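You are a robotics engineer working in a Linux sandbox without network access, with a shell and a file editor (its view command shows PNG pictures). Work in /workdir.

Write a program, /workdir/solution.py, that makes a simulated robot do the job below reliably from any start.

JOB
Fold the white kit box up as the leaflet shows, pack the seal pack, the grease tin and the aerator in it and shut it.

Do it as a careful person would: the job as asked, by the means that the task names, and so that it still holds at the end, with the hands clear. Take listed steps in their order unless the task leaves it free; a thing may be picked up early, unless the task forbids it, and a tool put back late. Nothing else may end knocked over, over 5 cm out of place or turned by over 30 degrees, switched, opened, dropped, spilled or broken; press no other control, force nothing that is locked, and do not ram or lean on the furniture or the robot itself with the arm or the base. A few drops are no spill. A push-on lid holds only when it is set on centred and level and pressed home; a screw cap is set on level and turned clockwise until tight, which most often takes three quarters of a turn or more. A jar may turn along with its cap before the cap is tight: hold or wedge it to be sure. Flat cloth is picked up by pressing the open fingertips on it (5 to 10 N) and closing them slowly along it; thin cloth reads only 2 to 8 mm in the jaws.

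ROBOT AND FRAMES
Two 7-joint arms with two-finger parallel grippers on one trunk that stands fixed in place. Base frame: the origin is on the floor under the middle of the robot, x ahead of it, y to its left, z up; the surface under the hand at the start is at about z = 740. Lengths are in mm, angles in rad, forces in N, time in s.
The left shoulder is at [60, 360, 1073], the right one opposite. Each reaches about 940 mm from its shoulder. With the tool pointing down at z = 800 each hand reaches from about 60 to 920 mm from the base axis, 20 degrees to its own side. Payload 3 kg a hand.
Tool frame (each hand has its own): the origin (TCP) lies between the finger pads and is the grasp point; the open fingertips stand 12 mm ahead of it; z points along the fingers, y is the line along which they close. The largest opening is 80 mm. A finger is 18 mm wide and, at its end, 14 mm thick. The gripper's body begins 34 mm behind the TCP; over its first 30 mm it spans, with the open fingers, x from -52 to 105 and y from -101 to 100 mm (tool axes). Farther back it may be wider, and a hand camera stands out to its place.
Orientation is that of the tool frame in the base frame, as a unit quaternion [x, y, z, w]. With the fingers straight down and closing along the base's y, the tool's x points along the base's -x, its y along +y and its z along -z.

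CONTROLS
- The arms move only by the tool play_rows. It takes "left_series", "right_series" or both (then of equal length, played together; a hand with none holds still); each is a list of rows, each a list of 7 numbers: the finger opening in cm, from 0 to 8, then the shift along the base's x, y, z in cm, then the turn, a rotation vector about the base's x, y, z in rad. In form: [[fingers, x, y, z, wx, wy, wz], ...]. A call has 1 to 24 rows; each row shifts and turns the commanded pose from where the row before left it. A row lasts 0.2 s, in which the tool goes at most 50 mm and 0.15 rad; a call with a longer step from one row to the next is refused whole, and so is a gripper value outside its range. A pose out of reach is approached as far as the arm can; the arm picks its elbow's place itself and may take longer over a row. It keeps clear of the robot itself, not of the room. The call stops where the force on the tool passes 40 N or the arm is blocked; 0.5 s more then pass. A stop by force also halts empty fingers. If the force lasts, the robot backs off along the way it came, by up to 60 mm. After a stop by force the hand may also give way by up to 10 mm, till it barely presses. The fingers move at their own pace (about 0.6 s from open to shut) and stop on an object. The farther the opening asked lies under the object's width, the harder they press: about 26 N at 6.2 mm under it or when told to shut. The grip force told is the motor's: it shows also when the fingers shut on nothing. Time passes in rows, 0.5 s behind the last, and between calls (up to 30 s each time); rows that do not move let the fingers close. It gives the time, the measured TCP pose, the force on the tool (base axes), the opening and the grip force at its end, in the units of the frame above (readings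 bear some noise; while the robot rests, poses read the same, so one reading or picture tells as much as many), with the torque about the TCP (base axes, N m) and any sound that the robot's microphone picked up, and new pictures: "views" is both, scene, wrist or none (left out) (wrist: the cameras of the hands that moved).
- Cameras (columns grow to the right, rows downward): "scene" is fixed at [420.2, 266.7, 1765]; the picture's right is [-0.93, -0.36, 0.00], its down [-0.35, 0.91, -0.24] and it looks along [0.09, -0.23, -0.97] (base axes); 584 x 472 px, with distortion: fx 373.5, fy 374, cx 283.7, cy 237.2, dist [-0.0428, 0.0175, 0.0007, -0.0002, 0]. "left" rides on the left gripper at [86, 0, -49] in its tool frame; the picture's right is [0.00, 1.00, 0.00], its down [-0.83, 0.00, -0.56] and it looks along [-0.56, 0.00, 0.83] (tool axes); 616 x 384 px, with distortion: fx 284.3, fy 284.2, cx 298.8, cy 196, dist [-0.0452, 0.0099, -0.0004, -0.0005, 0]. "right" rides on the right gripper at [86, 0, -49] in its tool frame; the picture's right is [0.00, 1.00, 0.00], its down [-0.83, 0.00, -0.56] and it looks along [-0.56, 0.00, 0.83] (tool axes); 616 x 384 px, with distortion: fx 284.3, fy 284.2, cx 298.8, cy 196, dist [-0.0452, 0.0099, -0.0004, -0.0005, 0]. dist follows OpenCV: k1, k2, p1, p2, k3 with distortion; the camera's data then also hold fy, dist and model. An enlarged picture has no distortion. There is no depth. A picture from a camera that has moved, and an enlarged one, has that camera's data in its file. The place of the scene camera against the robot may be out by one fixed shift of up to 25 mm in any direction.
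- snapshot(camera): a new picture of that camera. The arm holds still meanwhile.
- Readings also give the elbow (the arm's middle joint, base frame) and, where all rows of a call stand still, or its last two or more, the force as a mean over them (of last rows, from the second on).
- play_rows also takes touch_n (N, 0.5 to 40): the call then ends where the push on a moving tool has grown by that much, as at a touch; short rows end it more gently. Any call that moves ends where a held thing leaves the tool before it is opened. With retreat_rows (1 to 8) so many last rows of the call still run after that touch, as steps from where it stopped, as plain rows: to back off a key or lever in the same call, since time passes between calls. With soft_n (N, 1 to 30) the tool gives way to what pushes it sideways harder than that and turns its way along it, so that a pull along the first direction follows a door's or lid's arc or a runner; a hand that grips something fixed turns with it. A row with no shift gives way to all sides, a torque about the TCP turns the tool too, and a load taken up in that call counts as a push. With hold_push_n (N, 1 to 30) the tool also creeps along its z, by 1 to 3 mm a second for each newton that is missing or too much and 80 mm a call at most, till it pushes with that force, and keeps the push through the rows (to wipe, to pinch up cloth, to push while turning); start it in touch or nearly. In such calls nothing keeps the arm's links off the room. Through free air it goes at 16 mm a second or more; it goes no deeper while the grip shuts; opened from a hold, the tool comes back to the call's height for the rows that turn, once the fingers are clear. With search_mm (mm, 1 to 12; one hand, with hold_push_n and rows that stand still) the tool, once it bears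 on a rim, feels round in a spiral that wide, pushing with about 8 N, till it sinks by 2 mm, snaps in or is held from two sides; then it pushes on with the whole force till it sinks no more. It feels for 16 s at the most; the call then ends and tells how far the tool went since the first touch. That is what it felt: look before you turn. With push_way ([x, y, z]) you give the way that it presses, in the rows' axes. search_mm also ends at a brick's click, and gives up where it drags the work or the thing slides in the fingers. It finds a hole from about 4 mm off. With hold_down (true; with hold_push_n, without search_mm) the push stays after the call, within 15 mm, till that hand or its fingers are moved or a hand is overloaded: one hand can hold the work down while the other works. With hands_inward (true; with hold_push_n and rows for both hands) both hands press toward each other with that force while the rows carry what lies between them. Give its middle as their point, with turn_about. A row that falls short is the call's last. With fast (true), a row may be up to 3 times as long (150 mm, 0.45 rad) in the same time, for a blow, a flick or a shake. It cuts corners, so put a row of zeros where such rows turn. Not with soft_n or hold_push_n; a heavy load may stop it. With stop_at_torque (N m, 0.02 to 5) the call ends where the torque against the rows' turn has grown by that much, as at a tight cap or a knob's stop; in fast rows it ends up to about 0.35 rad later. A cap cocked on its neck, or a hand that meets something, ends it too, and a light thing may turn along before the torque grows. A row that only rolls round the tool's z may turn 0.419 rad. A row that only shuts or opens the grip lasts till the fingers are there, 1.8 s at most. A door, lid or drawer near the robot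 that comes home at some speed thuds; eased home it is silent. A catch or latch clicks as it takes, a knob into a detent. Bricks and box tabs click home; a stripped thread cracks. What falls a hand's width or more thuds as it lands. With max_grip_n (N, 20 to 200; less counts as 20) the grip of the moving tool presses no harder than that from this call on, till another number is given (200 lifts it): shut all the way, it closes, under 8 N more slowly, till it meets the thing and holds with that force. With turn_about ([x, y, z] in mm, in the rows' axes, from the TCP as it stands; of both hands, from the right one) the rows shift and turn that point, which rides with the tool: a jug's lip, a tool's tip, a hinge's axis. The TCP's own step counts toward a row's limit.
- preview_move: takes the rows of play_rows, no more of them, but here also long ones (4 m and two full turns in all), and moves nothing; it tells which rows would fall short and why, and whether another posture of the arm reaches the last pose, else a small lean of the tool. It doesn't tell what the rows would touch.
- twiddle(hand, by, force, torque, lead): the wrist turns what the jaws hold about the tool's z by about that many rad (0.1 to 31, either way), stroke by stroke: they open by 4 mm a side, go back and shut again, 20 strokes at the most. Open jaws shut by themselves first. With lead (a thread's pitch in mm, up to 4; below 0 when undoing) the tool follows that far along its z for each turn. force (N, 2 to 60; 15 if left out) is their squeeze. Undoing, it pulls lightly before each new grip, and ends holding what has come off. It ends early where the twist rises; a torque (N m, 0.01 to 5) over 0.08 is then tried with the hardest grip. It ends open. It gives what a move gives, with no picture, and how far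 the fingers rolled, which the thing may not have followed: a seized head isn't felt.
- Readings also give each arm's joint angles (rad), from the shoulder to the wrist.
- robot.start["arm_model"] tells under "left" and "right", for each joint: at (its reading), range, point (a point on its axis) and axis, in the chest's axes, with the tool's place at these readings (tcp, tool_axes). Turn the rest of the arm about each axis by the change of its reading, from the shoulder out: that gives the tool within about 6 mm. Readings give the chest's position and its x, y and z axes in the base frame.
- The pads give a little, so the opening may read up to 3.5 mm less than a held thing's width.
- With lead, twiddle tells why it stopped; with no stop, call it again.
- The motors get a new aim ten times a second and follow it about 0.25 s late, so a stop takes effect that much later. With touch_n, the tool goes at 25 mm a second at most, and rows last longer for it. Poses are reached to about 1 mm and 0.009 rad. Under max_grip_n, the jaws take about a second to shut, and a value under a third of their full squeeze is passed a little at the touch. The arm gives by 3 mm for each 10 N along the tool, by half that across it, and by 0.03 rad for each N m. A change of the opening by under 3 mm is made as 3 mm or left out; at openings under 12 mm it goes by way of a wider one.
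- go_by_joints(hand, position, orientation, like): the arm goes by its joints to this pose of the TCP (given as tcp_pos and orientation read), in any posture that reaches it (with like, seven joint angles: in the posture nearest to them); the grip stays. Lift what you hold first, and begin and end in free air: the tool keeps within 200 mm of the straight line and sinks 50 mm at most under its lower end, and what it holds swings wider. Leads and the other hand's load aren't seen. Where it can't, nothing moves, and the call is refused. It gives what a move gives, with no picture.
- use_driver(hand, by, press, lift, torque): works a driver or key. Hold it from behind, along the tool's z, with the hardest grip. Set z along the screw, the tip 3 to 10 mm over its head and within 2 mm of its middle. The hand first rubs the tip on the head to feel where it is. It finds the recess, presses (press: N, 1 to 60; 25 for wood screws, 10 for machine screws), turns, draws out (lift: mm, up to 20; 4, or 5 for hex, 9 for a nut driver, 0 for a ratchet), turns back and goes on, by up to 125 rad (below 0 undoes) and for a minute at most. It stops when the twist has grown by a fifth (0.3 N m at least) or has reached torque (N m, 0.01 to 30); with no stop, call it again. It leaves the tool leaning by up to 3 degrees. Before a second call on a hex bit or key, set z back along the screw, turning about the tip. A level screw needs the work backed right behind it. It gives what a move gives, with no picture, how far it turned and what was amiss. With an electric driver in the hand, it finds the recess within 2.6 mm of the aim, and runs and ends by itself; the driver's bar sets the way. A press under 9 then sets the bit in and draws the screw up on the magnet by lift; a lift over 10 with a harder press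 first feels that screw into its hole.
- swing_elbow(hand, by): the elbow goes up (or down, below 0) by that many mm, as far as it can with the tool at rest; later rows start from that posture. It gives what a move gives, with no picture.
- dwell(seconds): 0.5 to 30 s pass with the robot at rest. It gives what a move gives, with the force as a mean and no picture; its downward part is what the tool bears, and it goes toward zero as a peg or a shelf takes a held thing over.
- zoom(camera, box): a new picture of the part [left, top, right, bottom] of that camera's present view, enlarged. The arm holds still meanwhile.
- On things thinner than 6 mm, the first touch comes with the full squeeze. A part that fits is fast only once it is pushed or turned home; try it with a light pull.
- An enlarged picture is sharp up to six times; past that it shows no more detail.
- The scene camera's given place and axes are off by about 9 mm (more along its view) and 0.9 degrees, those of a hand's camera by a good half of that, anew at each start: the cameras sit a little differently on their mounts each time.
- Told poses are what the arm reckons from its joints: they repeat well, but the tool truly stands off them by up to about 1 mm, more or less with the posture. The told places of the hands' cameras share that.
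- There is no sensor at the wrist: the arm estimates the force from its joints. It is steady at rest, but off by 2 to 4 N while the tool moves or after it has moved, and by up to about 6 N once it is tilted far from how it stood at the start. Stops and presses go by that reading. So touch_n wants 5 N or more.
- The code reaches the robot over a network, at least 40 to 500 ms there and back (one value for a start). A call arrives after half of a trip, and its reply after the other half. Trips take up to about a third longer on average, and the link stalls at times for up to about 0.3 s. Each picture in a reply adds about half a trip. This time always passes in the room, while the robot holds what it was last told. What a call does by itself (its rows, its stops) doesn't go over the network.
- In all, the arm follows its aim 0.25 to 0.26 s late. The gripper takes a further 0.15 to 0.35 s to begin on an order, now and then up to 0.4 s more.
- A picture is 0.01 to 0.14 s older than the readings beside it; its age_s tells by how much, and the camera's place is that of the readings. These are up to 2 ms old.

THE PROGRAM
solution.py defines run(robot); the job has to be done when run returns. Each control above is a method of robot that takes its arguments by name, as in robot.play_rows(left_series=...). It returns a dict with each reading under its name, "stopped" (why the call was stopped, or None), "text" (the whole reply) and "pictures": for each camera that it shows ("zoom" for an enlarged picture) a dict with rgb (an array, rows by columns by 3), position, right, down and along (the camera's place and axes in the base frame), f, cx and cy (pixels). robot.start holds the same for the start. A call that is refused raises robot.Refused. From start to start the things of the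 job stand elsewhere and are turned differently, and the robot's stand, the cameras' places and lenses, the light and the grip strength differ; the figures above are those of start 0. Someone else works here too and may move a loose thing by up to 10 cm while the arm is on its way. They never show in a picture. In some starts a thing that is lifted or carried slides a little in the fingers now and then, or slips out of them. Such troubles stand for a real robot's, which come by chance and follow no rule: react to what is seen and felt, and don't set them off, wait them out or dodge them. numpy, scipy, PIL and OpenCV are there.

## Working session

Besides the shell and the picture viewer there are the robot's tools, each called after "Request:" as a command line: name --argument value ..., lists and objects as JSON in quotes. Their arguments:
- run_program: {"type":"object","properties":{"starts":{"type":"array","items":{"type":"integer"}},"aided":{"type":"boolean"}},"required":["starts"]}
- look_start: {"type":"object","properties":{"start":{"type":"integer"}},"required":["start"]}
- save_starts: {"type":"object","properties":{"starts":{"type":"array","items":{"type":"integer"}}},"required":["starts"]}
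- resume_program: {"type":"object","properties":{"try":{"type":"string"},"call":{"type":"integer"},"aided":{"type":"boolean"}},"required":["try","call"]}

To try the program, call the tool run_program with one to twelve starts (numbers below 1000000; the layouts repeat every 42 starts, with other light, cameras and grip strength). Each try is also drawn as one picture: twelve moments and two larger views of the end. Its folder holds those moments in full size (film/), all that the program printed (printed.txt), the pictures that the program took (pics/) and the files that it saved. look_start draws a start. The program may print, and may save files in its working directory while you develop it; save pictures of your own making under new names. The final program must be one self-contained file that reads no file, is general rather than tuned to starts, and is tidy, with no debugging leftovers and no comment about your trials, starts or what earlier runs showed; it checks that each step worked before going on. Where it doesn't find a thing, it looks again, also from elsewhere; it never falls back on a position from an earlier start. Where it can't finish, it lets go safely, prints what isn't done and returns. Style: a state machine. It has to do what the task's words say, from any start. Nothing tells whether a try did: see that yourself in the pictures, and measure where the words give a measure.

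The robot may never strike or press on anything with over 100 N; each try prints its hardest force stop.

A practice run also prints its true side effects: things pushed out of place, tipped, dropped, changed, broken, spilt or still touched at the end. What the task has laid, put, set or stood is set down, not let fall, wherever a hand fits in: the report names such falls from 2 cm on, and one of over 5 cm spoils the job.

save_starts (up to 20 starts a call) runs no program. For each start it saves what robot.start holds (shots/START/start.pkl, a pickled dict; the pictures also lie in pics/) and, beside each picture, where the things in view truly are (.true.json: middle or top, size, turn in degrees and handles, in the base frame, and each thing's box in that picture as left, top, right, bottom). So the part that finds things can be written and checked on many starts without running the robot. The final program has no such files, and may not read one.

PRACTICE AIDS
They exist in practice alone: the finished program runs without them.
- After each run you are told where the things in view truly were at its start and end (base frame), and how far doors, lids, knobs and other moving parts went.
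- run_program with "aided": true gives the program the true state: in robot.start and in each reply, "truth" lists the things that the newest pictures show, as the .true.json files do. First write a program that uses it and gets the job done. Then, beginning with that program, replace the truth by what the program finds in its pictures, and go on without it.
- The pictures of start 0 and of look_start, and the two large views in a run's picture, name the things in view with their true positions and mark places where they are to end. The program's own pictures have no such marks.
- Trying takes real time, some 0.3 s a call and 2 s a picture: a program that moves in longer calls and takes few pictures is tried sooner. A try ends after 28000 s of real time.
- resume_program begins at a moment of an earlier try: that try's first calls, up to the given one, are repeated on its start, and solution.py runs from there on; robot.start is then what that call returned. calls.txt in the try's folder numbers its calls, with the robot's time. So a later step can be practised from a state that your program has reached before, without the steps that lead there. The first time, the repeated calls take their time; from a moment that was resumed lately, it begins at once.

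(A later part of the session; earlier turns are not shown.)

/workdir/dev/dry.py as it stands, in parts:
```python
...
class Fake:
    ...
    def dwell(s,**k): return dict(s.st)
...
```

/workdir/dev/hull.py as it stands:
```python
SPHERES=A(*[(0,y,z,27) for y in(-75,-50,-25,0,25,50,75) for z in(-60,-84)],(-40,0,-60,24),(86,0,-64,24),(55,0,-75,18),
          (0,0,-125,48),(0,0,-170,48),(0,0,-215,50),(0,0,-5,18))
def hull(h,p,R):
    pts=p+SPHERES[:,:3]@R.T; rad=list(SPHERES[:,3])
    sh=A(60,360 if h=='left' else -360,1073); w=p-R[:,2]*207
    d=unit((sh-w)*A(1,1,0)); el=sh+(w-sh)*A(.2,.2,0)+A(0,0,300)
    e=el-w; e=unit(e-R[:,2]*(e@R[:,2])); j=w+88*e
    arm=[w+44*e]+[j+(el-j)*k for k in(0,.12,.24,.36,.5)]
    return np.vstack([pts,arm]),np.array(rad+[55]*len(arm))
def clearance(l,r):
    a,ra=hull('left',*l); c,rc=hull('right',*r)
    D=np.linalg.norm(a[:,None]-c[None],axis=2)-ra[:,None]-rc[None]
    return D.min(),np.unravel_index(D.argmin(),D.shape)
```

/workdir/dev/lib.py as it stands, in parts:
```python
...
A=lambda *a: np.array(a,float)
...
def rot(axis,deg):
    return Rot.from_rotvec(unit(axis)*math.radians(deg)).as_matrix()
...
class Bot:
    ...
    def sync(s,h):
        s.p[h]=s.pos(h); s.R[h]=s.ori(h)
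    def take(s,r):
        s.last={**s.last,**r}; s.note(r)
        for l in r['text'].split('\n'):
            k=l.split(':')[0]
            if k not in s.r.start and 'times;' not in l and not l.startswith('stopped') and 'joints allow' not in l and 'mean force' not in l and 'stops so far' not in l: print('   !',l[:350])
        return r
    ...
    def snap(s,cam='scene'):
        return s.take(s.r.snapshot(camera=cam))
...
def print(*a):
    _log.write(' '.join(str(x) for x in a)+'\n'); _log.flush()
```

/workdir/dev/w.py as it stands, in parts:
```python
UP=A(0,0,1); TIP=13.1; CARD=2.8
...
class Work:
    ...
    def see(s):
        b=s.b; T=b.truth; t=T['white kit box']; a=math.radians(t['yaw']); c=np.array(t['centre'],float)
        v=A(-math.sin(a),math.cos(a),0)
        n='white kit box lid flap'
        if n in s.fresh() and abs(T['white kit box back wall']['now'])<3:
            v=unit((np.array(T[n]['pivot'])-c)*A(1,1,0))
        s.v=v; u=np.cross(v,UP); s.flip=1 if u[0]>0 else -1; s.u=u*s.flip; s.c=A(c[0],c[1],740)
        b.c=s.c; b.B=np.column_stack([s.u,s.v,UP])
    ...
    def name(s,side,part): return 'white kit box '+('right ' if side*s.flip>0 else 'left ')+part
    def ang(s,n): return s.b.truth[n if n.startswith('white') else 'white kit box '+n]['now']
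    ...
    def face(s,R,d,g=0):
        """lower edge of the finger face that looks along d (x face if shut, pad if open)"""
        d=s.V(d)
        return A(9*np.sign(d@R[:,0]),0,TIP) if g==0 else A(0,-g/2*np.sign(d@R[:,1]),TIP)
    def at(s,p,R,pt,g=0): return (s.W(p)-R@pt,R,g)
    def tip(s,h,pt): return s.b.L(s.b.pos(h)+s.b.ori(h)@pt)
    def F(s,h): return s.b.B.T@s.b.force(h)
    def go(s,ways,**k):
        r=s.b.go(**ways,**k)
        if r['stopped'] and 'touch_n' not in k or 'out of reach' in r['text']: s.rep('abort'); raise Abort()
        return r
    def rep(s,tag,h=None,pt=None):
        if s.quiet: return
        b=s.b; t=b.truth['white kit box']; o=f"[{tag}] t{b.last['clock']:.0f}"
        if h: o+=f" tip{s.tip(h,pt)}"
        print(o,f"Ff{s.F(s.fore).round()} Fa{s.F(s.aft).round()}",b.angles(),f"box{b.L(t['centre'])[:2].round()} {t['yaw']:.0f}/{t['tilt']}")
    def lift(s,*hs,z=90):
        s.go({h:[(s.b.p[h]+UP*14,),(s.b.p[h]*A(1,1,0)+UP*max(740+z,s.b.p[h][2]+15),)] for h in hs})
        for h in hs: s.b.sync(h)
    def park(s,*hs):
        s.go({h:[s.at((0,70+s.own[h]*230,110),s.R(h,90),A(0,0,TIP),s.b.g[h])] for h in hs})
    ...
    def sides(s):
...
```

```bash
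cd /workdir; cat dev/lib.py; cat dev/w.py; cat dev/mk.sh; cat dev/e20.py; cat dev/e21.py
```

```text
import numpy as np, json, math
from scipy.spatial.transform import Rotation as Rot
from PIL import Image
import cv2
np.set_printoptions(precision=1,suppress=True,linewidth=200)
A=lambda *a: np.array(a,float)
def unit(v):
    v=np.asarray(v,float); return v/np.linalg.norm(v)
def rot(axis,deg):
    return Rot.from_rotvec(unit(axis)*math.radians(deg)).as_matrix()
def frame(z,y):
    z=unit(z); y=np.asarray(y,float); y=unit(y-z*(y@z)); return np.column_stack([np.cross(y,z),y,z])
DOWN=frame([0,0,-1],[0,1,0])
SHORT={'back wall':'bw','lid':'lid','right back ear':'rbe','right lid wing':'rw','left back ear':'lbe','left lid wing':'lw','lid flap':'flap','right side':'rs','left side':'ls','right front ear':'rfe','left front ear':'lfe','inner wall':'iw','front wall':'fw','wall top':'wt'}
class Bot:
    def __init__(s,robot):
        s.r=robot; s.last=robot.start
        s.p={}; s.R={}; s.g={}
        s.truth={}
        for h in('left','right'):
            s.sync(h); s.g[h]=s.last[h+'_finger_gap']
        s.note(robot.start)
    def note(s,r):
        for t in r.get('truth') or []: s.truth[t['name']]=t
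    def pos(s,h): return np.array(s.last[h+'_tcp_pos'],float)
    def ori(s,h): return Rot.from_quat(s.last[h+'_orientation']).as_matrix()
    def force(s,h): return np.array(s.last[h+'_contact_force'],float)
    def sync(s,h):
        s.p[h]=s.pos(h); s.R[h]=s.ori(h)
    def take(s,r):
        s.last={**s.last,**r}; s.note(r)
        for l in r['text'].split('\n'):
            k=l.split(':')[0]
            if k not in s.r.start and 'times;' not in l and not l.startswith('stopped') and 'joints allow' not in l and 'mean force' not in l and 'stops so far' not in l: print('   !',l[:350])
        return r
    def rows(s,h,way,n_list):
        out=[]; p,R,g=s.p[h],s.R[h],s.g[h]
        for (p1,R1,g1),n in zip(way,n_list):
            w=Rot.from_matrix(R1@R.T).as_rotvec()
            for i in range(n):
                out.append([g1/10,*((p1-p)/n/10),*(w/n)])
            p,R,g=p1,R1,g1
        return out
    def go(s,left=None,right=None,step=40,turn=0.13,**kw):
        """each: list of (p,R,g) way points, None keeps"""
        ways={}
        for h,w in(('left',left),('right',right)):
            if w is None: continue
            if isinstance(w,tuple): w=[w]
            p,R,g=s.p[h],s.R[h],s.g[h]; o=[]
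            for q in w:
                q=tuple(q)+(None,)*(3-len(q))
                p=p if q[0] is None else np.array(q[0],float); R=R if q[1] is None else q[1]; g=g if q[2] is None else q[2]
                o.append((p,R,g))
            ways[h]=o
        m=max(len(w) for w in ways.values())
        for w in ways.values(): w+= [w[-1]]*(m-len(w))
        ns=[]
        for i in range(m):
            n=1
            for h,w in ways.items():
                p,R=(s.p[h],s.R[h]) if i==0 else w[i-1][:2]
                n=max(n,math.ceil(np.linalg.norm(w[i][0]-p)/step-1e-6),math.ceil(Rot.from_matrix(w[i][1]@R.T).magnitude()/turn-1e-6))
            ns.append(n)
        rows={h:s.rows(h,w,ns) for h,w in ways.items()}
        N=sum(ns); views=kw.pop('views',None)
        for k in range(0,N,24):
            a={h+'_series':[[float(x) for x in r] for r in rows[h][k:k+24]] for h in rows}
            if views and k+24>=N: a['views']=views
            r=s.take(s.r.play_rows(**a,**kw))
            if r['stopped']:
                print('STOP:',r['stopped'])
                for h in ways: s.sync(h); s.g[h]=ways[h][-1][2]
                return r
        for h,w in ways.items():
            s.p[h],s.R[h],s.g[h]=w[-1]
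            if any(k in kw for k in('hold_push_n','soft_n')): s.sync(h)
        return r
    def one(s,h,p=None,R=None,g=None,**kw):
        return s.go(**{h:[(p,R,g)]},**kw)
    def snap(s,cam='scene'):
        return s.take(s.r.snapshot(camera=cam))
    def angles(s):
        return ' '.join(f"{SHORT[n[14:]]}={t['now']:.0f}" for n,t in s.truth.items() if 'now' in t and n[14:] in SHORT and abs(t['now'])>0.4)
    def box(s):
        b=s.truth['white kit box']; a=math.radians(b['yaw']); c=np.array(b['centre'])
        for n in ['white kit box lid flap','white kit box lid']:
            if n in s.truth and abs(s.truth['white kit box back wall']['now'])<3:
                d=np.array(s.truth[n]['centre'])-c; a=np.arctan2(d[1],d[0])-np.pi/2; break
        s.B=rot([0,0,1],math.degrees(a)); s.c=A(c[0],c[1],740)
    def W(s,*v): return s.c+s.B@np.array(v if len(v)==3 else v[0],float)
    def V(s,*v): return s.B@np.array(v if len(v)==3 else v[0],float)
    def L(s,p): return s.B.T@(np.asarray(p)-s.c)
    def rep(s,tag=''):
        b=s.truth.get('white kit box',{})
        o=f"[{tag}] t={s.last['clock']:.0f}"
        for h in('left','right'):
            o+=f" {h[0]}:{s.L(s.pos(h))} F{s.B.T@s.force(h)} g{s.last[h+'_finger_gap']:.0f}"
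        print(o,'|',s.angles(),'| box',s.L(b['centre']),b['yaw'],b['tilt'])


    def look(s,P,cam='scene',mm=90):
        c=s.r.start['pictures'][cam] if cam=='scene' else s.snap(cam)['pictures'][cam]
        d=np.asarray(P)-c['position']; z=d@c['along']; x=d@c['right']/z; y=d@c['down']/z
        q=1+c['dist'][0]*(x*x+y*y)+c['dist'][1]*(x*x+y*y)**2
        u=c['cx']+c['f']*x*q; v=c['cy']+c['f']*y*q; h=c['f']*mm/z
        H,W=c['rgb'].shape[:2]; hv=h*H/W
        u=min(max(u,h),W-h); v=min(max(v,hv),H-hv)
        return s.take(s.r.zoom(camera=cam,box=[int(u-h),int(v-hv),int(u+h),int(v+hv)]))
_log=open('log.txt','w')
def print(*a):
    _log.write(' '.join(str(x) for x in a)+'\n'); _log.flush()
UP=A(0,0,1); TIP=13.1; CARD=2.8
class Abort(Exception): pass
class Work:
    """u: away from the robot, v: toward the lid"""
    def __init__(s,robot):
        s.b=Bot(robot); s.r=robot; s.see()
        s.fore,s.aft=('left','right') if s.v[1]<0 else ('right','left')
        s.own={s.fore:-1,s.aft:1}; s.other={s.fore:s.aft,s.aft:s.fore}; s.quiet=False
    def see(s):
        b=s.b; T=b.truth; t=T['white kit box']; a=math.radians(t['yaw']); c=np.array(t['centre'],float)
        v=A(-math.sin(a),math.cos(a),0)
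        n='white kit box lid flap'
        if n in s.fresh() and abs(T['white kit box back wall']['now'])<3:
            v=unit((np.array(T[n]['pivot'])-c)*A(1,1,0))
        s.v=v; u=np.cross(v,UP); s.flip=1 if u[0]>0 else -1; s.u=u*s.flip; s.c=A(c[0],c[1],740)
        b.c=s.c; b.B=np.column_stack([s.u,s.v,UP])
    def fresh(s): return [t['name'] for t in s.b.last.get('truth',[])]
    def W(s,*p): return s.b.W(*p)
    def V(s,*p): return s.b.V(*p)
    def name(s,side,part): return 'white kit box '+('right ' if side*s.flip>0 else 'left ')+part
    def ang(s,n): return s.b.truth[n if n.startswith('white') else 'white kit box '+n]['now']
    def R(s,h,spin=0,lu=0,lv=0):
        """fingers down; camera toward the robot, spun outward by spin; the top leans toward +u by lu and toward +v by lv"""
        a=math.radians(spin); x=-s.u*math.cos(a)+s.own[h]*s.v*math.sin(a)
        R=frame(-UP,np.cross(-UP,x))
        return rot(np.cross(UP,s.u),lu)@rot(np.cross(UP,s.v),lv)@R
    def low(s,R): return A(-8*np.clip(R[2,0]*10,-1,1),0,TIP)
    def face(s,R,d,g=0):
        """lower edge of the finger face that looks along d (x face if shut, pad if open)"""
        d=s.V(d)
        return A(9*np.sign(d@R[:,0]),0,TIP) if g==0 else A(0,-g/2*np.sign(d@R[:,1]),TIP)
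    def at(s,p,R,pt,g=0): return (s.W(p)-R@pt,R,g)
    def tip(s,h,pt): return s.b.L(s.b.pos(h)+s.b.ori(h)@pt)
    def F(s,h): return s.b.B.T@s.b.force(h)
    def go(s,ways,**k):
        r=s.b.go(**ways,**k)
        if r['stopped'] and 'touch_n' not in k or 'out of reach' in r['text']: s.rep('abort'); raise Abort()
        return r
    def rep(s,tag,h=None,pt=None):
        if s.quiet: return
        b=s.b; t=b.truth['white kit box']; o=f"[{tag}] t{b.last['clock']:.0f}"
        if h: o+=f" tip{s.tip(h,pt)}"
        print(o,f"Ff{s.F(s.fore).round()} Fa{s.F(s.aft).round()}",b.angles(),f"box{b.L(t['centre'])[:2].round()} {t['yaw']:.0f}/{t['tilt']}")
    def lift(s,*hs,z=90):
        s.go({h:[(s.b.p[h]+UP*14,),(s.b.p[h]*A(1,1,0)+UP*max(740+z,s.b.p[h][2]+15),)] for h in hs})
        for h in hs: s.b.sync(h)
    def park(s,*hs):
        s.go({h:[s.at((0,70+s.own[h]*230,110),s.R(h,90),A(0,0,TIP),s.b.g[h])] for h in hs})
    def hold(s,h,p,R,P,g=80,side=0):
        pt=s.low(R); p=A(*p,CARD)
        s.go({h:[s.at(p+UP*z,R,pt,g) for z in(75,16)]})
        s.go({h:[s.at(p-UP*P/2.8,R,pt,g)]},step=4)
        s.trim(h,A(0,0,P)-side); s.trim(h,A(0,0,P)-side)
    def trim(s,h,F):
        d=(s.F(h)-F)/A(4,4,3.2)
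        s.go({h:[(s.b.p[h]+s.V(np.clip(d,-4,4)),)]})
    def drag(s,c,yaw=0,P=6):
        b=s.b; pts={s.fore:(A(0,-50,CARD),s.R(s.fore,90)),s.aft:(A(0,240,CARD),s.R(s.aft,90))}
        s.go({h:[s.at(p+UP*z,R,s.low(R)) for z in(100,14)] for h,(p,R) in pts.items()})
        s.go({h:[s.at(p-UP*P/2.3,R,s.low(R))] for h,(p,R) in pts.items()},step=4); s.rep('on')
        a=math.atan2(s.u[1],s.u[0]); Q=rot(UP,yaw-math.degrees(a)); c=A(*c,740)
        s.go({h:[(c+Q@(b.p[h]-s.c),Q@b.R[h])] for h in pts},step=8,turn=0.04); s.rep('moved')
        s.lift(*pts); b.snap(); s.see(); print('at',s.c,s.u,'want',c)
    def d(s,h,v,**k): return s.go({h:[(s.b.p[h]+s.V(v),)]},**k)
    def edge(s,R,out,g):
        pt=s.face(R,-out,g)
        if g: pt[0]=s.low(R)[0]
        return pt
    def crack(s,h,name,org,out,L,R,g=80,N=14,top=48):
        b=s.b; org=A(*org,0); out=A(*out,0); pt=s.edge(R,out,g)
        P=lambda r,z: s.at(org+out*r+UP*z,R,pt,g)
        s.go({h:[P(L+7,z) for z in((70,12) if b.p[h][2]>795 else (12,))]}); b.sync(h); F0=s.F(h)
        s.go({h:[P(L+4,-2.5)]},step=4); a=s.tip(h,pt)
        r=L-N/2.3-2
        s.go({h:[P(r,-3.5)]},step=3); p=s.tip(h,pt); o=f'crack {name[14:]}: down {a[2]:.1f} push {(p-org)@out:.1f},{p[2]:.1f} F{s.F(h).round()} |'
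        arc=lambda t: P(r*math.cos(t)-2*math.sin(t),a[2]+r*math.sin(t)+2*math.cos(t)+(L-r)*0)
        last=0
        for th in(10,22,top):
            s.go({h:[arc(t) for t in np.radians(np.linspace(last,th,int((th-last)/4)+1)[1:])]}); last=th
            t=math.radians(th); f=s.F(h)-F0; n=f@out*math.cos(t)+f[2]*math.sin(t); o+=f' {s.ang(name):.0f}/N{n:.0f}/z{f[2]:.0f}'
            if n<2.5: break
            r-=np.clip((N-n)/2.5,-2,3)
        ok=n>=2.5
        if ok: b.take(s.r.dwell(seconds=2))
        p=s.tip(h,pt)-org
        s.go({h:[P(L+3,p[2]*0.8),P(L+7,12)]},step=8); print(o,'rest',s.ang(name),'box',b.L(b.truth['white kit box']['centre']).round()[:2])
        return ok
    def over(s,h,name,org,out,L,R,g=80,a0=19,top=150,hold=8):
        b=s.b; org=A(*org,0); out=A(*out,0); pt=s.edge(R,out,g)
        P=lambda r,z: s.at(org+out*r+UP*z,R,pt,g)
        d=min(L*math.sin(math.radians(a0))-2,0.33*L); z0=L*math.sin(math.radians(a0))-d
        s.go({h:[P(L+7,12)]}); b.sync(h); s.go({h:[P(L+6,z0)]},step=5)
        way=[]
        for th in np.linspace(a0,top,int((top-a0)/6)):
            a=math.radians(th); T=2.0
            if th<90: q=(L*math.cos(a)+1.4*math.sin(a)-T,L*math.sin(a)-d)
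            else: q=((L-d)*math.cos(a)+(1.4-T)*math.sin(a),1.4+(L-d)*math.sin(a)-(1.4-T)*math.cos(a))
            way.append(P(*q))
        o=f'over {name[14:]}:'
        for k in range(0,len(way),6):
            s.go({h:way[k:k+6]}); o+=f' {s.ang(name):.0f}{s.F(h).round()}'
        b.take(s.r.dwell(seconds=hold)); o+=f' held {s.ang(name)}'
        p=s.tip(h,pt)-org
        s.go({h:[P(p@out+12,L+6),P(10,72)]},step=10); b.sync(h); print(o,'rest',s.ang(name),'box',b.L(b.truth['white kit box']['centre']).round()[:2])
    def ear(s,h,side,end,top,r=43,z=30,hold=8):
        b=s.b; name=s.name(side,('front' if end<0 else 'back')+' ear'); R0=s.R(h,90); pt=A(0,0,TIP)
        d0=s.V(0,end,0); ax=np.cross(d0,s.V(-side,0,0)); org=A(91.5*side,93.2*end,0)
        def P(phi,z,g):
            Q=rot(ax,phi); return s.at(org+UP*z+b.B.T@Q@d0*r,Q@R0,pt,g)
        s.go({h:[P(0,72,40)]}); b.sync(h); s.go({h:[P(0,z,40)]},step=15); s.go({h:[P(0,z,0)]}); o=f'ear {name[14:]}: g{b.last[h+"_finger_gap"]}'
        ph=np.linspace(0,top,25)
        for k in range(1,25,8):
            s.go({h:[P(t,z+1.5,0) for t in ph[k:k+8]]}); o+=f" {s.ang(name):.0f}/{s.ang(s.name(side,'side')):.0f}/{s.F(h).round()}"
        b.take(s.r.dwell(seconds=hold)); o+=f' held {s.ang(name)}'
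        back=top*0.6+3
        s.go({h:[P(t,z+1.5,0) for t in np.linspace(top,back,9)[1:]]}); s.go({h:[P(back,z+1.5,24)]}); s.go({h:[P(back,72,24)]},step=15,views='scene')
        print(o,'rest',s.ang(name),s.ang(s.name(side,'side')),'box',b.L(b.truth['white kit box']['centre']).round()[:2])
    def front(s):
        b=s.b; F,H=s.fore,s.aft; X=25; ch=lambda: '/'.join(f'{s.ang(n):.0f}' for n in('front wall','wall top','inner wall'))
        s.hold(H,(-50,65),s.R(H,0),28,g=0)
        R=s.R(F,0,0,-3.5)
        for k in range(3):
            ok=s.crack(F,'white kit box front wall',(X,-96.6),(0,-1),99.4,R,g=64,N=7,top=52); print(ch())
            if ok: break
        g=50
        def P(y,z,lean,g=50):
            R=s.R(F,0,0,-lean); return s.at((X,y,z),R,s.face(R,A(0,-1,0),g),g)
        def tipfor(q,n):
            sup=max((A(*c)@-n for c in((0,0),(11,0.5),(14,4))))
            return q+n*(1.4+sup-1.5)
        way=[]; a0=22
        for th in np.linspace(a0,90,12):
            t=math.radians(th); way.append(P(-96.6-99.4*math.cos(t)-15+1,99.4*math.sin(t)-17,(th-a0)/(90-a0)*15))
        s.go({F:[P(-230,40,0)]}); b.sync(F); s.go({F:[P(-218,20,0)]},step=15)
        for k in range(0,12,4): s.go({F:way[k:k+4]}); print('up',ch(),s.F(F).round())
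        way=[]
        for th in np.linspace(10,180,18):
            t=math.radians(th); d=A(math.sin(t),math.cos(t)); n=A(-math.cos(t),math.sin(t)); w=math.radians(min(th,90))
            q=A(-96.6,49.4)+6.9*A(math.sin(w),math.cos(w))+d*(27+7*min(1,th/120))
            if th<90: q=q+n*(1.4-1.5); p=q-A(11,0.5) if th>20 else q-A(14,2)
            else: p=q+n*(1.4-1.5)
            if th==90: p=q-A(5,0)
            gg=50 if th<=120 else max(8,p[0]+98+(180-th)/60*11)
            way.append(P(p[0],p[1],15*min(1,(180-th)/60),gg))
        for k in range(0,18,2):
            s.go({F:way[k:k+2]},step=3.5); print('roll',ch(),s.F(F).round(),b.last[F+'_finger_gap'],s.tip(F,A(0,0,TIP)).round())
            if k==8: s.lift(H); s.park(H)
        r=s.go({F:[(None,None,0)]},views='both'); print('pinch',ch(),b.last[F+'_finger_gap'],b.last[F+'_finger_force'])
        b.take(s.r.dwell(seconds=3)); s.go({F:[(None,None,40)]}); s.lift(F); s.park(F); b.snap(); s.rep('front')
    def sides(s):
        F,H=s.fore,s.aft; s.park(F)
        s.hold(H,(0,168),s.R(H,90,0,24),28); s.rep('hold')
        for side in(1,-1):
            s.trim(H,A(-6*side,0,28)); s.trim(H,A(-6*side,0,28))
            n=s.name(side,'side'); R=s.R(F,90,3*side,-18)
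            for k in range(3):
                if s.crack(F,n,(91.5*side,78),(side,0),48.4,R): break
            s.over(F,n,(91.5*side,70),(side,0),48.4,R)
        s.park(F); s.lift(H); s.b.snap(); s.see(); s.rep('sides')
    def ears(s):
        F,H=s.fore,s.aft
        s.hold(H,(0,250),s.R(H,90,0,24),24)
        for end in(-1,1):
            for side in(1,-1): s.ear(F,side,end,135)
        s.park(F); s.lift(H); s.b.snap(); s.see(); s.rep('ears')
def run(robot):
    w=Work(robot)
    try: main(w)
    except Abort: print('ABORT')
#!/bin/bash
cd /workdir/dev; cat lib.py hull.py "$@" > ../solution.py; python3 -m py_compile ../solution.py
def main(w):
    w.drag((550,50)); w.sides(); w.ears()
def main(w):
    w.b.snap(); w.see(); w.ears(); w.front()
```

```bash
cd /workdir; cat dev/dry.py; cat dev/hull.py; cat mont.py; cat pr.sh; cat dev/ortho.py; cat dev/lay.py; ls runs | tail -8; tail -30 runs/042_start24/calls.txt
```

```text
import sys,pickle,json,numpy as np,os
from scipy.spatial.transform import Rotation as Rot
sys.path.insert(0,'/workdir'); os.chdir('/tmp')
import solution as S
class Fake:
    class Refused(Exception): pass
    def __init__(s,n):
        s.start=pickle.load(open(f'/workdir/shots/{n}/start.pkl','rb')); th={}
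        for c in('scene','left','right'):
            for t in json.load(open(f'/workdir/shots/{n}/pics/000_{c}.true.json'))['things']: th[t['name']]=t
        for k in S.SHORT: th.setdefault('white kit box '+k,{'name':'white kit box '+k,'now':0.0,'centre':th['white kit box']['centre']})
        for t in th.values():
            if 'now' in t and 'back wall' not in t['name']: t['now']=20.0
        s.start['truth']=list(th.values()); s.st=dict(s.start); s.st['text']=''; s.n=0
    def play_rows(s,left_series=None,right_series=None,**k):
        s.n+=1; worst=(1e9,)
        for i in range(len(left_series or right_series)):
            for h,r in(('left',left_series),('right',right_series)):
                if r:
                    r=np.array(r[i]); assert np.linalg.norm(r[1:4])<=5.001 and np.linalg.norm(r[4:])<=0.1501 and 0<=r[0]<=8,r
                    s.st[h+'_tcp_pos']=list(np.array(s.st[h+'_tcp_pos'])+10*r[1:4]); s.st[h+'_finger_gap']=r[0]*10
                    s.st[h+'_orientation']=list((Rot.from_rotvec(r[4:])*Rot.from_quat(s.st[h+'_orientation'])).as_quat())
            c=S.clearance(*[(np.array(s.st[h+'_tcp_pos']),Rot.from_quat(s.st[h+'_orientation']).as_matrix()) for h in('left','right')])
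            if c[0]<worst[0]: worst=(c[0],i,tuple(int(x) for x in c[1]),np.round(s.st['left_tcp_pos']),np.round(s.st['right_tcp_pos']))
        if worst[0]<LIM and worst[0]<getattr(s,'last',1e9)-2: print('call',s.n,'clear %.0f'%worst[0],*worst[1:])
        s.last=worst[0] if worst[0]<LIM else 1e9
        return dict(s.st)
    def dwell(s,**k): return dict(s.st)
    snapshot=zoom=preview_move=dwell
LIM=float(sys.argv[2]) if len(sys.argv)>2 else 15
f=Fake(int(sys.argv[1])); S.run(f); print('calls',f.n)
SPHERES=A(*[(0,y,z,27) for y in(-75,-50,-25,0,25,50,75) for z in(-60,-84)],(-40,0,-60,24),(86,0,-64,24),(55,0,-75,18),
          (0,0,-125,48),(0,0,-170,48),(0,0,-215,50),(0,0,-5,18))
def hull(h,p,R):
    pts=p+SPHERES[:,:3]@R.T; rad=list(SPHERES[:,3])
    sh=A(60,360 if h=='left' else -360,1073); w=p-R[:,2]*207
    d=unit((sh-w)*A(1,1,0)); el=sh+(w-sh)*A(.2,.2,0)+A(0,0,300)
    e=el-w; e=unit(e-R[:,2]*(e@R[:,2])); j=w+88*e
    arm=[w+44*e]+[j+(el-j)*k for k in(0,.12,.24,.36,.5)]
    return np.vstack([pts,arm]),np.array(rad+[55]*len(arm))
def clearance(l,r):
    a,ra=hull('left',*l); c,rc=hull('right',*r)
    D=np.linalg.norm(a[:,None]-c[None],axis=2)-ra[:,None]-rc[None]
    return D.min(),np.unravel_index(D.argmin(),D.shape)
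import sys,glob,os,re
from PIL import Image,ImageDraw
# usage: mont.py pattern cols scale [run: number, or -k from the end] [slice]
pat=sys.argv[1]; cols=int(sys.argv[2]); sc=float(sys.argv[3]); k=int(sys.argv[4]) if len(sys.argv)>4 else -1
ds=sorted(glob.glob('/workdir/runs/*'),key=lambda x:int(os.path.basename(x).split('_')[0]))
d=ds[k] if k<0 else glob.glob(f'/workdir/runs/{k:03d}_*')[0]
fs=sorted(f for f in glob.glob(d+'/**/*.png',recursive=True) if re.search(pat,f[len(d):]))
if len(sys.argv)>5: fs=eval('fs['+sys.argv[5]+']')
ims=[Image.open(f).convert('RGB') for f in fs]
w=int(max(i.width for i in ims)*sc); h=int(max(i.height for i in ims)*sc)
W=Image.new('RGB',(w*cols,h*((len(ims)+cols-1)//cols)))
for i,(f,im) in enumerate(zip(fs,ims)):
    im=im.resize((int(im.width*sc),int(im.height*sc)),Image.LANCZOS); ImageDraw.Draw(im).text((3,3),os.path.basename(f)[:-4],fill='yellow')
    W.paste(im,(w*(i%cols),h*(i//cols)))
W.save('/workdir/m0.png'); print(d,len(fs),W.size)
#!/bin/bash
d=$(ls -d /workdir/runs/* | sort -V | tail -${1:-1} | head -1); echo $d; cat $d/log.txt $d/printed.txt 2>/dev/null| sed 's/  */ /g;s/\[ /[/g;s/ \]/]/g' | cut -c1-300
import numpy as np,json,cv2,glob,sys
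def load(f):
    c=json.load(open(f.replace('.png','.json'))); c={k:(np.array(v) if isinstance(v,list) else v) for k,v in c.items()}
    c['rgb']=cv2.imread(f); return c
def project(c,P):
    d=P-c['position']; z=d@c['along']; x=d@c['right']/z; y=d@c['down']/z
    if 'dist' in c:
        k1,k2,p1,p2,k3=c['dist']; r=x*x+y*y; q=1+k1*r+k2*r*r+k3*r**3
        x,y=x*q+2*p1*x*y+p2*(r+2*x*x),y*q+p1*(r+2*y*y)+2*p2*x*y
    return c['cx']+c['f']*x,c['cy']+c.get('fy',c['f'])*y
def ortho(c,cen,yaw,xr,yr,s,z):
    X,Y=np.meshgrid(np.arange(xr[0],xr[1],1/s),np.arange(yr[0],yr[1],1/s),indexing='ij')
    a=np.radians(yaw); P=np.stack([cen[0]+X*np.cos(a)-Y*np.sin(a),cen[1]+X*np.sin(a)+Y*np.cos(a),0*X+z],-1)
    u,v=project(c,P)
    im=cv2.remap(c['rgb'],u.astype('f4'),v.astype('f4'),cv2.INTER_LINEAR)
    h,w=c['rgb'].shape[:2]
    return im,(u>1)&(u<w-2)&(v>1)&(v<h-2)
from ortho import *
tiles=[]
for s in map(int,sys.argv[1:]):
    c=load(f'/workdir/shots/{s}/pics/000_scene.png')
    im,m=ortho(c,(0,0),0,(250,1200),(-850,850),0.33,740)
    for cam in('left','right'):
        i2,m2=ortho(load(f'/workdir/shots/{s}/pics/000_{cam}.png'),(0,0),0,(250,1200),(-850,850),0.33,740)
        im[m2&~m]=i2[m2&~m]
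    im=np.ascontiguousarray(im[::-1,::-1])
    for x in range(300,1200,100):
        r=int((1200-x)*.33); cv2.line(im,(0,r),(8,r),(0,255,255)); cv2.putText(im,str(x),(8,r+3),0,0.3,(0,255,255))
    for y in range(-800,850,200):
        r=int((850-y)*.33); cv2.line(im,(r,0),(r,8),(0,255,255)); cv2.putText(im,str(y),(r-10,18),0,0.3,(0,255,255))
    cv2.putText(im,str(s),(520,300),0,0.7,(0,255,255),2)
    tiles.append(im)
cv2.imwrite('/workdir/m0.png',np.vstack([np.hstack(tiles[i:i+3]) for i in range(0,len(tiles),3)]))
035_start24
036_start24
037_start24
038_start24
039_start24
040_start24
041_start24
042_start24
120 257.8 s play_rows
121 258.8 s play_rows
122 260.4 s play_rows
123 262.0 s play_rows
124 263.2 s play_rows
125 264.6 s play_rows
126 266.9 s play_rows
127 270.5 s play_rows
128 272.7 s play_rows
129 274.6 s play_rows
130 276.2 s play_rows
131 277.8 s play_rows
132 279.4 s play_rows
133 281.0 s play_rows
134 282.9 s play_rows
135 284.5 s play_rows
136 286.1 s play_rows
137 288.1 s play_rows
138 289.5 s play_rows
139 292.9 s play_rows
140 294.4 s play_rows
141 295.6 s play_rows
142 297.3 s play_rows
143 298.7 s play_rows
144 300.1 s play_rows
145 304.1 s dwell
146 305.7 s play_rows
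147 307.1 s play_rows
148 310.5 s play_rows
149 310.8 s snapshot
```

```bash
cd /workdir; grep -n snapshot runs/042_start24/calls.txt; ./pr.sh; cat dev/e11.py; ls dev; python3 mont.py 'film/' 4 0.5 42
```

```text
5:5 9.6 s snapshot
56:56 108.9 s snapshot
57:57 109.4 s snapshot
104:104 229.4 s snapshot
149:149 310.8 s snapshot
/workdir/runs/042_start24
ear left front ear: g2.3 45/90/[1. 0. -1.] 90/90/[0. -1. -0.] 135/90/[0. 2. -1.] held 134.9 rest 79.7 82.0 box [0. 0.]
ear right front ear: g2.3 44/90/[-0. -1. 0.] 90/90/[-2. -4. 2.] 135/90/[-0. -5. 0.] held 134.9 rest 79.7 83.7 box [0. 0.]
ear left back ear: g2.3 45/90/[2. 2. -1.] 90/90/[3. 2. -0.] 135/90/[3. 5. -1.] held 135.0 rest 79.8 82.1 box [-1. 0.]
ear right back ear: g2.3 45/90/[-4. 1. 1.] 90/90/[-2. 2. -1.] 135/90/[-0. 1. -2.] held 134.8 rest 79.7 83.9 box [-1. 0.]
[ears] t229 Ff[1. -0. 1.] Fa[-1. 1. 2.] bw=-1 lid=1 rbe=80 lbe=80 rfe=80 lfe=80 ls=82 rs=84 box[0. 0.] 178/0
crack front wall: down -0.0 push 101.6,-0.3 F[1. -14. 8.] | 5/N12/z-2 0/N0/z-3 rest 0.0 box [-1. 1.]
0/-0/0
crack front wall: down -0.3 push 98.5,-0.4 F[-3. -10. 7.] | 6/N8/z-1 0/N1/z0 rest 0.3 box [-1. 2.]
0/-0/-0
crack front wall: down 0.0 push 98.2,-0.4 F[-3. -10. 9.] | 6/N6/z-1 12/N6/z-1 1/N-1/z-2 rest 0.8 box [0. 1.]
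1/-0/-0
up 1/-0/-0 [-0. -1. -1.]
up 1/-0/-0 [1. -1. 1.]
up 1/-0/-0 [-0. -1. 0.]
roll 1/-0/-0 [0. -2. 1.] 50.1 [25. -124. 74.]
roll 1/-0/-0 [-0. -1. 2.] 50.1 [25. -110. 71.]
roll 1/-0/-0 [0. -1. 2.] 50.1 [26. -101. 61.]
roll 1/-0/-0 [-0. -1. 0.] 50.1 [26. -95. 49.]
roll 1/-0/-0 [0. -1. 2.] 50.1 [26. -83. 38.]
roll 1/-0/-0 [-0. 0. 2.] 50.1 [25. -86. 26.]
roll 1/-0/-0 [0. -1. 1.] 37.3 [26. -88. 20.]
roll 1/-0/-0 [1. -1. -0.] 23.2 [25. -92. 17.]
roll 1/-0/-0 [0. -0. -1.] 8.5 [26. -96. 16.]
pinch 1/-0/-0 0.0 27.0
[front] t310 Ff[0. 0. 0.] Fa[-1. 1. 4.] rbe=78 lbe=80 fw=1 rfe=80 lfe=78 ls=82 rs=84 box[-1. 2.] 177/0
def run(robot):
    b=Bot(robot); b.box(); h='left'
    now=lambda n: math.radians(b.truth['white kit box '+n]['now'])
    def edge():
        a=np.cumsum([now('front wall'),now('wall top'),now('inner wall')]); l=A(48,6.9,47.6)
        return 96.6+l@np.cos(a), l@np.sin(a)
    RR=frame(b.V(0,-0.3,-1),b.V(-1,0,0)); 
    if (RR[:,0]@b.V(0,1,0))<0: RR=frame(RR[:,2],-RR[:,1])
    G=80; w=G/2+7
    def pose(a,c,tilt=0):
        d=A(c[0]-a[0],0,a[1]-c[1])[[1,0,2]]; d[0]=-math.sqrt((2*w)**2-d@d)
        y=unit(d); x=unit(np.cross(y,A(0,0,-1)))
        R=b.B@np.column_stack([x,y,np.cross(x,y)])@rot([0,1,0],tilt)
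        return b.W(0,-(a[0]+c[0])/2,(a[1]+c[1])/2)-R@A(-9,0,12.5),R,G
    def rep(t):
        R=b.ori(h); p=b.pos(h); f=lambda s: b.L(p+R@A(-9,s*w,12.5))[1:]*[-1,1]
        print(t,f'A{f(1)} B{f(-1)} F{(b.B.T@b.force(h))[1:]} edge{A(*edge())} box{b.L(b.truth["white kit box"]["centre"])[1:]}',b.angles())
    print(pose((210,80),(210,80))[1])
    b.go(left=pose((210,80),(210,80)),right=(b.W(0,-20,80),RR,0))
    b.one('right',b.W(0,-20,25))
    b.one('right',b.W(0,-20,10),step=4)
    b.one(h,*pose((206,10),(206,10)),views='both')
    def mv(a,c,t,**k): b.one(h,*pose(a,c),**k); rep(t)
    mv((204,-1),(208,-1),'down',step=5)
    mv((194,-.5),(202,-.5),'push',step=5)
    mv((193,3),(201,3),'up',step=2)
    mv((193,14),(200,3.5),'rollA',turn=0.02)
    mv((193,14),(194,3.5),'B in',turn=0.02)
    mv((194,14),(192,3.5),'B in',turn=0.02)
    mv((199,14),(192,3.5),'A out',turn=0.02)
    if edge()[1]<2: return
    mv((199,4),(191,12),'rollB',turn=0.02)
    mv((196,5),(188,20),'rollB',turn=0.02)
    mv((187,5),(190,20),'A in',turn=0.02)
    mv((185,8),(192,15),'A up',turn=0.02)
    for X,Z in((178,22),(168,32),(155,38),(140,38),(120,36)):
        mv((X,Z),(X+3,Z),'arc',step=4)
    b.snap()
    def rel(X):
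        b.go(left=[pose((X+25,40),(X+25,40)),pose((190,40),(190,40))],step=8); rep('rel')
        b.take(robot.dwell(seconds=5)); rep('5s')
    rel(120)
    for X in(97,85,75,65,55):
        mv((X,36),(X,36),'over',step=8)
        rel(X)
    b.take(robot.dwell(seconds=30)); b.snap(); rep('35s')
dry.py
e1.py
e10.py
e11.py
e12.py
e13.py
e14.py
e15.py
e16.py
e17.py
e18.py
e19.py
e2.py
e20.py
e21.py
e3.py
e4.py
e5.py
e6.py
e7.py
e8.py
e9.py
hull.py
lay.py
lib.py
mk.sh
ortho.py
strad.py
w.py
/workdir/runs/042_start24 12 (1280, 600)
```

View /workdir/m0.png

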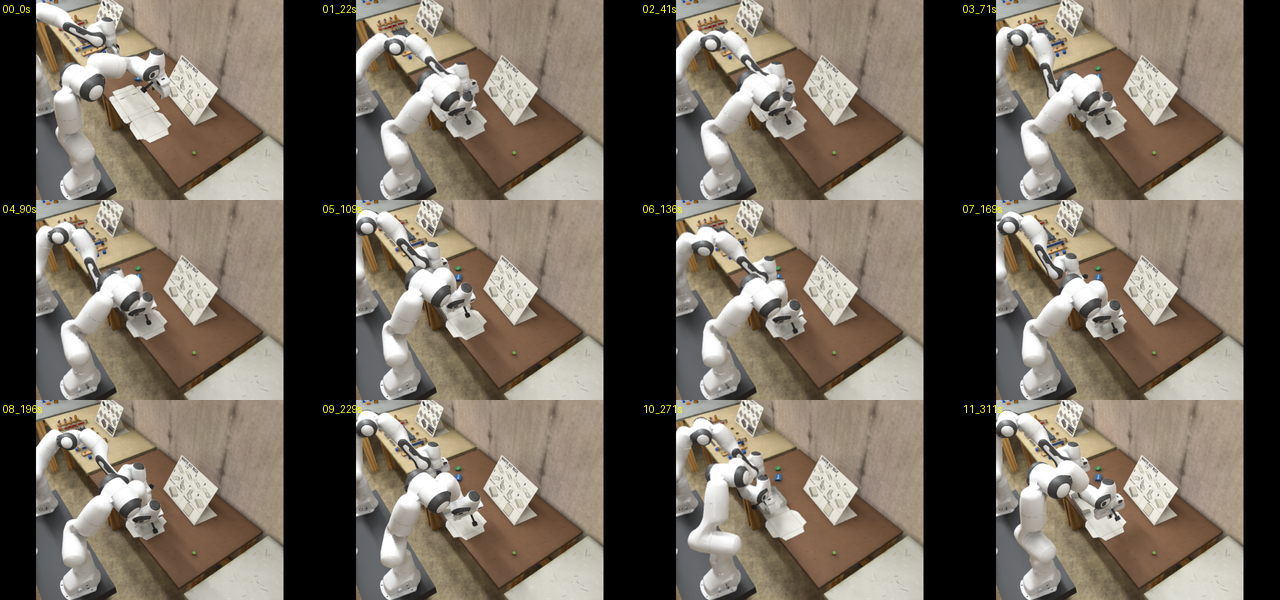

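View /workdir/start0/pics/000_scene.png

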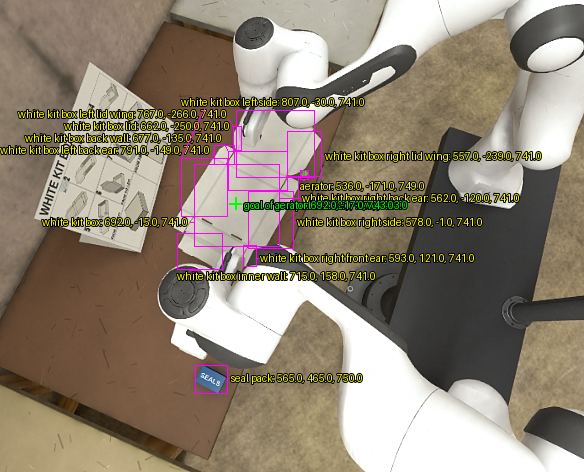

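```bash
cd /workdir/dev; python3 - <<'E'
s=open('w.py').read()
i=s.index('    def front(s):'); j=s.index('    def sides(s):')
new='''    def chain(s): return '/'.join(f'{s.ang(n):.0f}' for n in('front wall','wall top','inner wall'))
    def front(s):
        b=s.b; F,H=s.fore,s.aft; X=-55; ch=s.chain; pt=A(0,0,TIP)
        Rh=s.R(H,90,0,20); ph=A(-91.5,45,16)
        def Hh(t,g=0,dz=0):
            Q=rot(np.cross(UP,s.v),-t); piv=A(0,367,0)
            return s.at(piv+b.B.T@Q@b.B@(ph-piv)+UP*dz,Q@rot(np.cross(UP,s.u),-2.5*t)@Rh,pt,g)
        def P(y,z,lean,g=50):
            R=s.R(F,0,0,-lean); return s.at((X,y,z),R,s.face(R,A(0,-1,0),g),g)
        def O(y,z,lean,g=50):
            R=s.R(F,0,0,-lean); return s.at((X,y,z),R,A(0,(g/2+14)*np.sign(s.v@R[:,1]),TIP),g)
        s.go({H:[Hh(0,40,70)],F:[O(-215,80,10)]}); b.sync(H); s.go({H:[Hh(0,40)]},step=15); s.go({H:[Hh(0,0)]}); print('grip',b.last[H+'_finger_gap'],s.F(H).round())
        s.go({H:[Hh(3.2)],F:[O(-215,30,10)]},step=8); b.sync(F); s.go({F:[O(-212,15.5,10)]},step=8,views='both'); s.rep('tilted'); print(b.L(b.truth['white kit box inner wall']['centre']))
        L=102.4; d=16; gam=math.radians(10); f=A(-math.sin(gam),math.cos(gam))
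        s.go({F:[O(-197.8+2.8+2.5,15.5,10)]},step=4); s.rep('touch')
        ts=np.linspace(3.2,0,7)[1:]; wf=[]
        for t in ts:
            zh=464*math.sin(math.radians(t)); y=367-463.6*math.cos(math.radians(t))-math.sqrt((L-3)**2-(31.5-zh)**2)
            wf.append(O(y+2.8,15.5,10))
        s.go({H:[Hh(t) for t in ts],F:wf}); s.rep('down')
        s.go({H:[Hh(0,0,-3)]})
        way=[]
        for th in np.linspace(18.5,90,13)[1:]:
            t=math.radians(th); e=A(-96.6-(L-3)*math.cos(t),(L-3)*math.sin(t))
            way.append(O(*(e-d*f),10))
        way[-1]=O(-96.6,83,10)
        for k in range(0,12,4): s.go({F:way[k:k+4]}); print('up',ch(),s.F(F).round(),s.F(H).round())
        way=[]
        for th in np.linspace(10,180,18):
            t=math.radians(th); dd=A(math.sin(t),math.cos(t)); n=A(-math.cos(t),math.sin(t)); w=math.radians(min(th,90))
            q=A(-96.6,49.4)+6.9*A(math.sin(w),math.cos(w))+dd*(27+7*min(1,th/120))
            lean=10*min(1,(180-th)/60)
            if th<90: way.append(O(*q,lean))
            else:
                p=q-A(7*(th==90),0)
                gg=50 if th<=120 else max(8,p[0]+98+(180-th)/60*11)
                way.append(P(p[0],p[1],lean,gg))
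        for k in range(0,18,2):
            s.go({F:way[k:k+2]},step=3.5); print('roll',ch(),s.F(F).round(),s.F(H).round(),b.last[F+'_finger_gap'],s.tip(F,A(0,0,TIP)).round(),[round(s.ang(s.name(k,n))) for k in(-1,1) for n in('side','front ear')])
        r=s.go({F:[(None,None,0)]},views='both'); print('pinch',ch(),b.last[F+'_finger_gap'],b.last[F+'_finger_force'])
        b.take(s.r.dwell(seconds=3)); s.go({F:[(None,None,40)],H:[(None,None,30)]}); s.lift(F,H); s.park(F,H); b.snap(); s.rep('front')
'''
open('w.py','w').write(s[:i]+new+s[j:])
E
cat > e22.py <<'E'
def main(w):
    w.b.snap(); w.see(); w.front()
E
./mk.sh w.py e22.py; python3 dry.py 24 15
```

```text
call 18 clear 14 2 (0, 14) [532. 102. 774.] [485. -32. 765.]
calls 24
```

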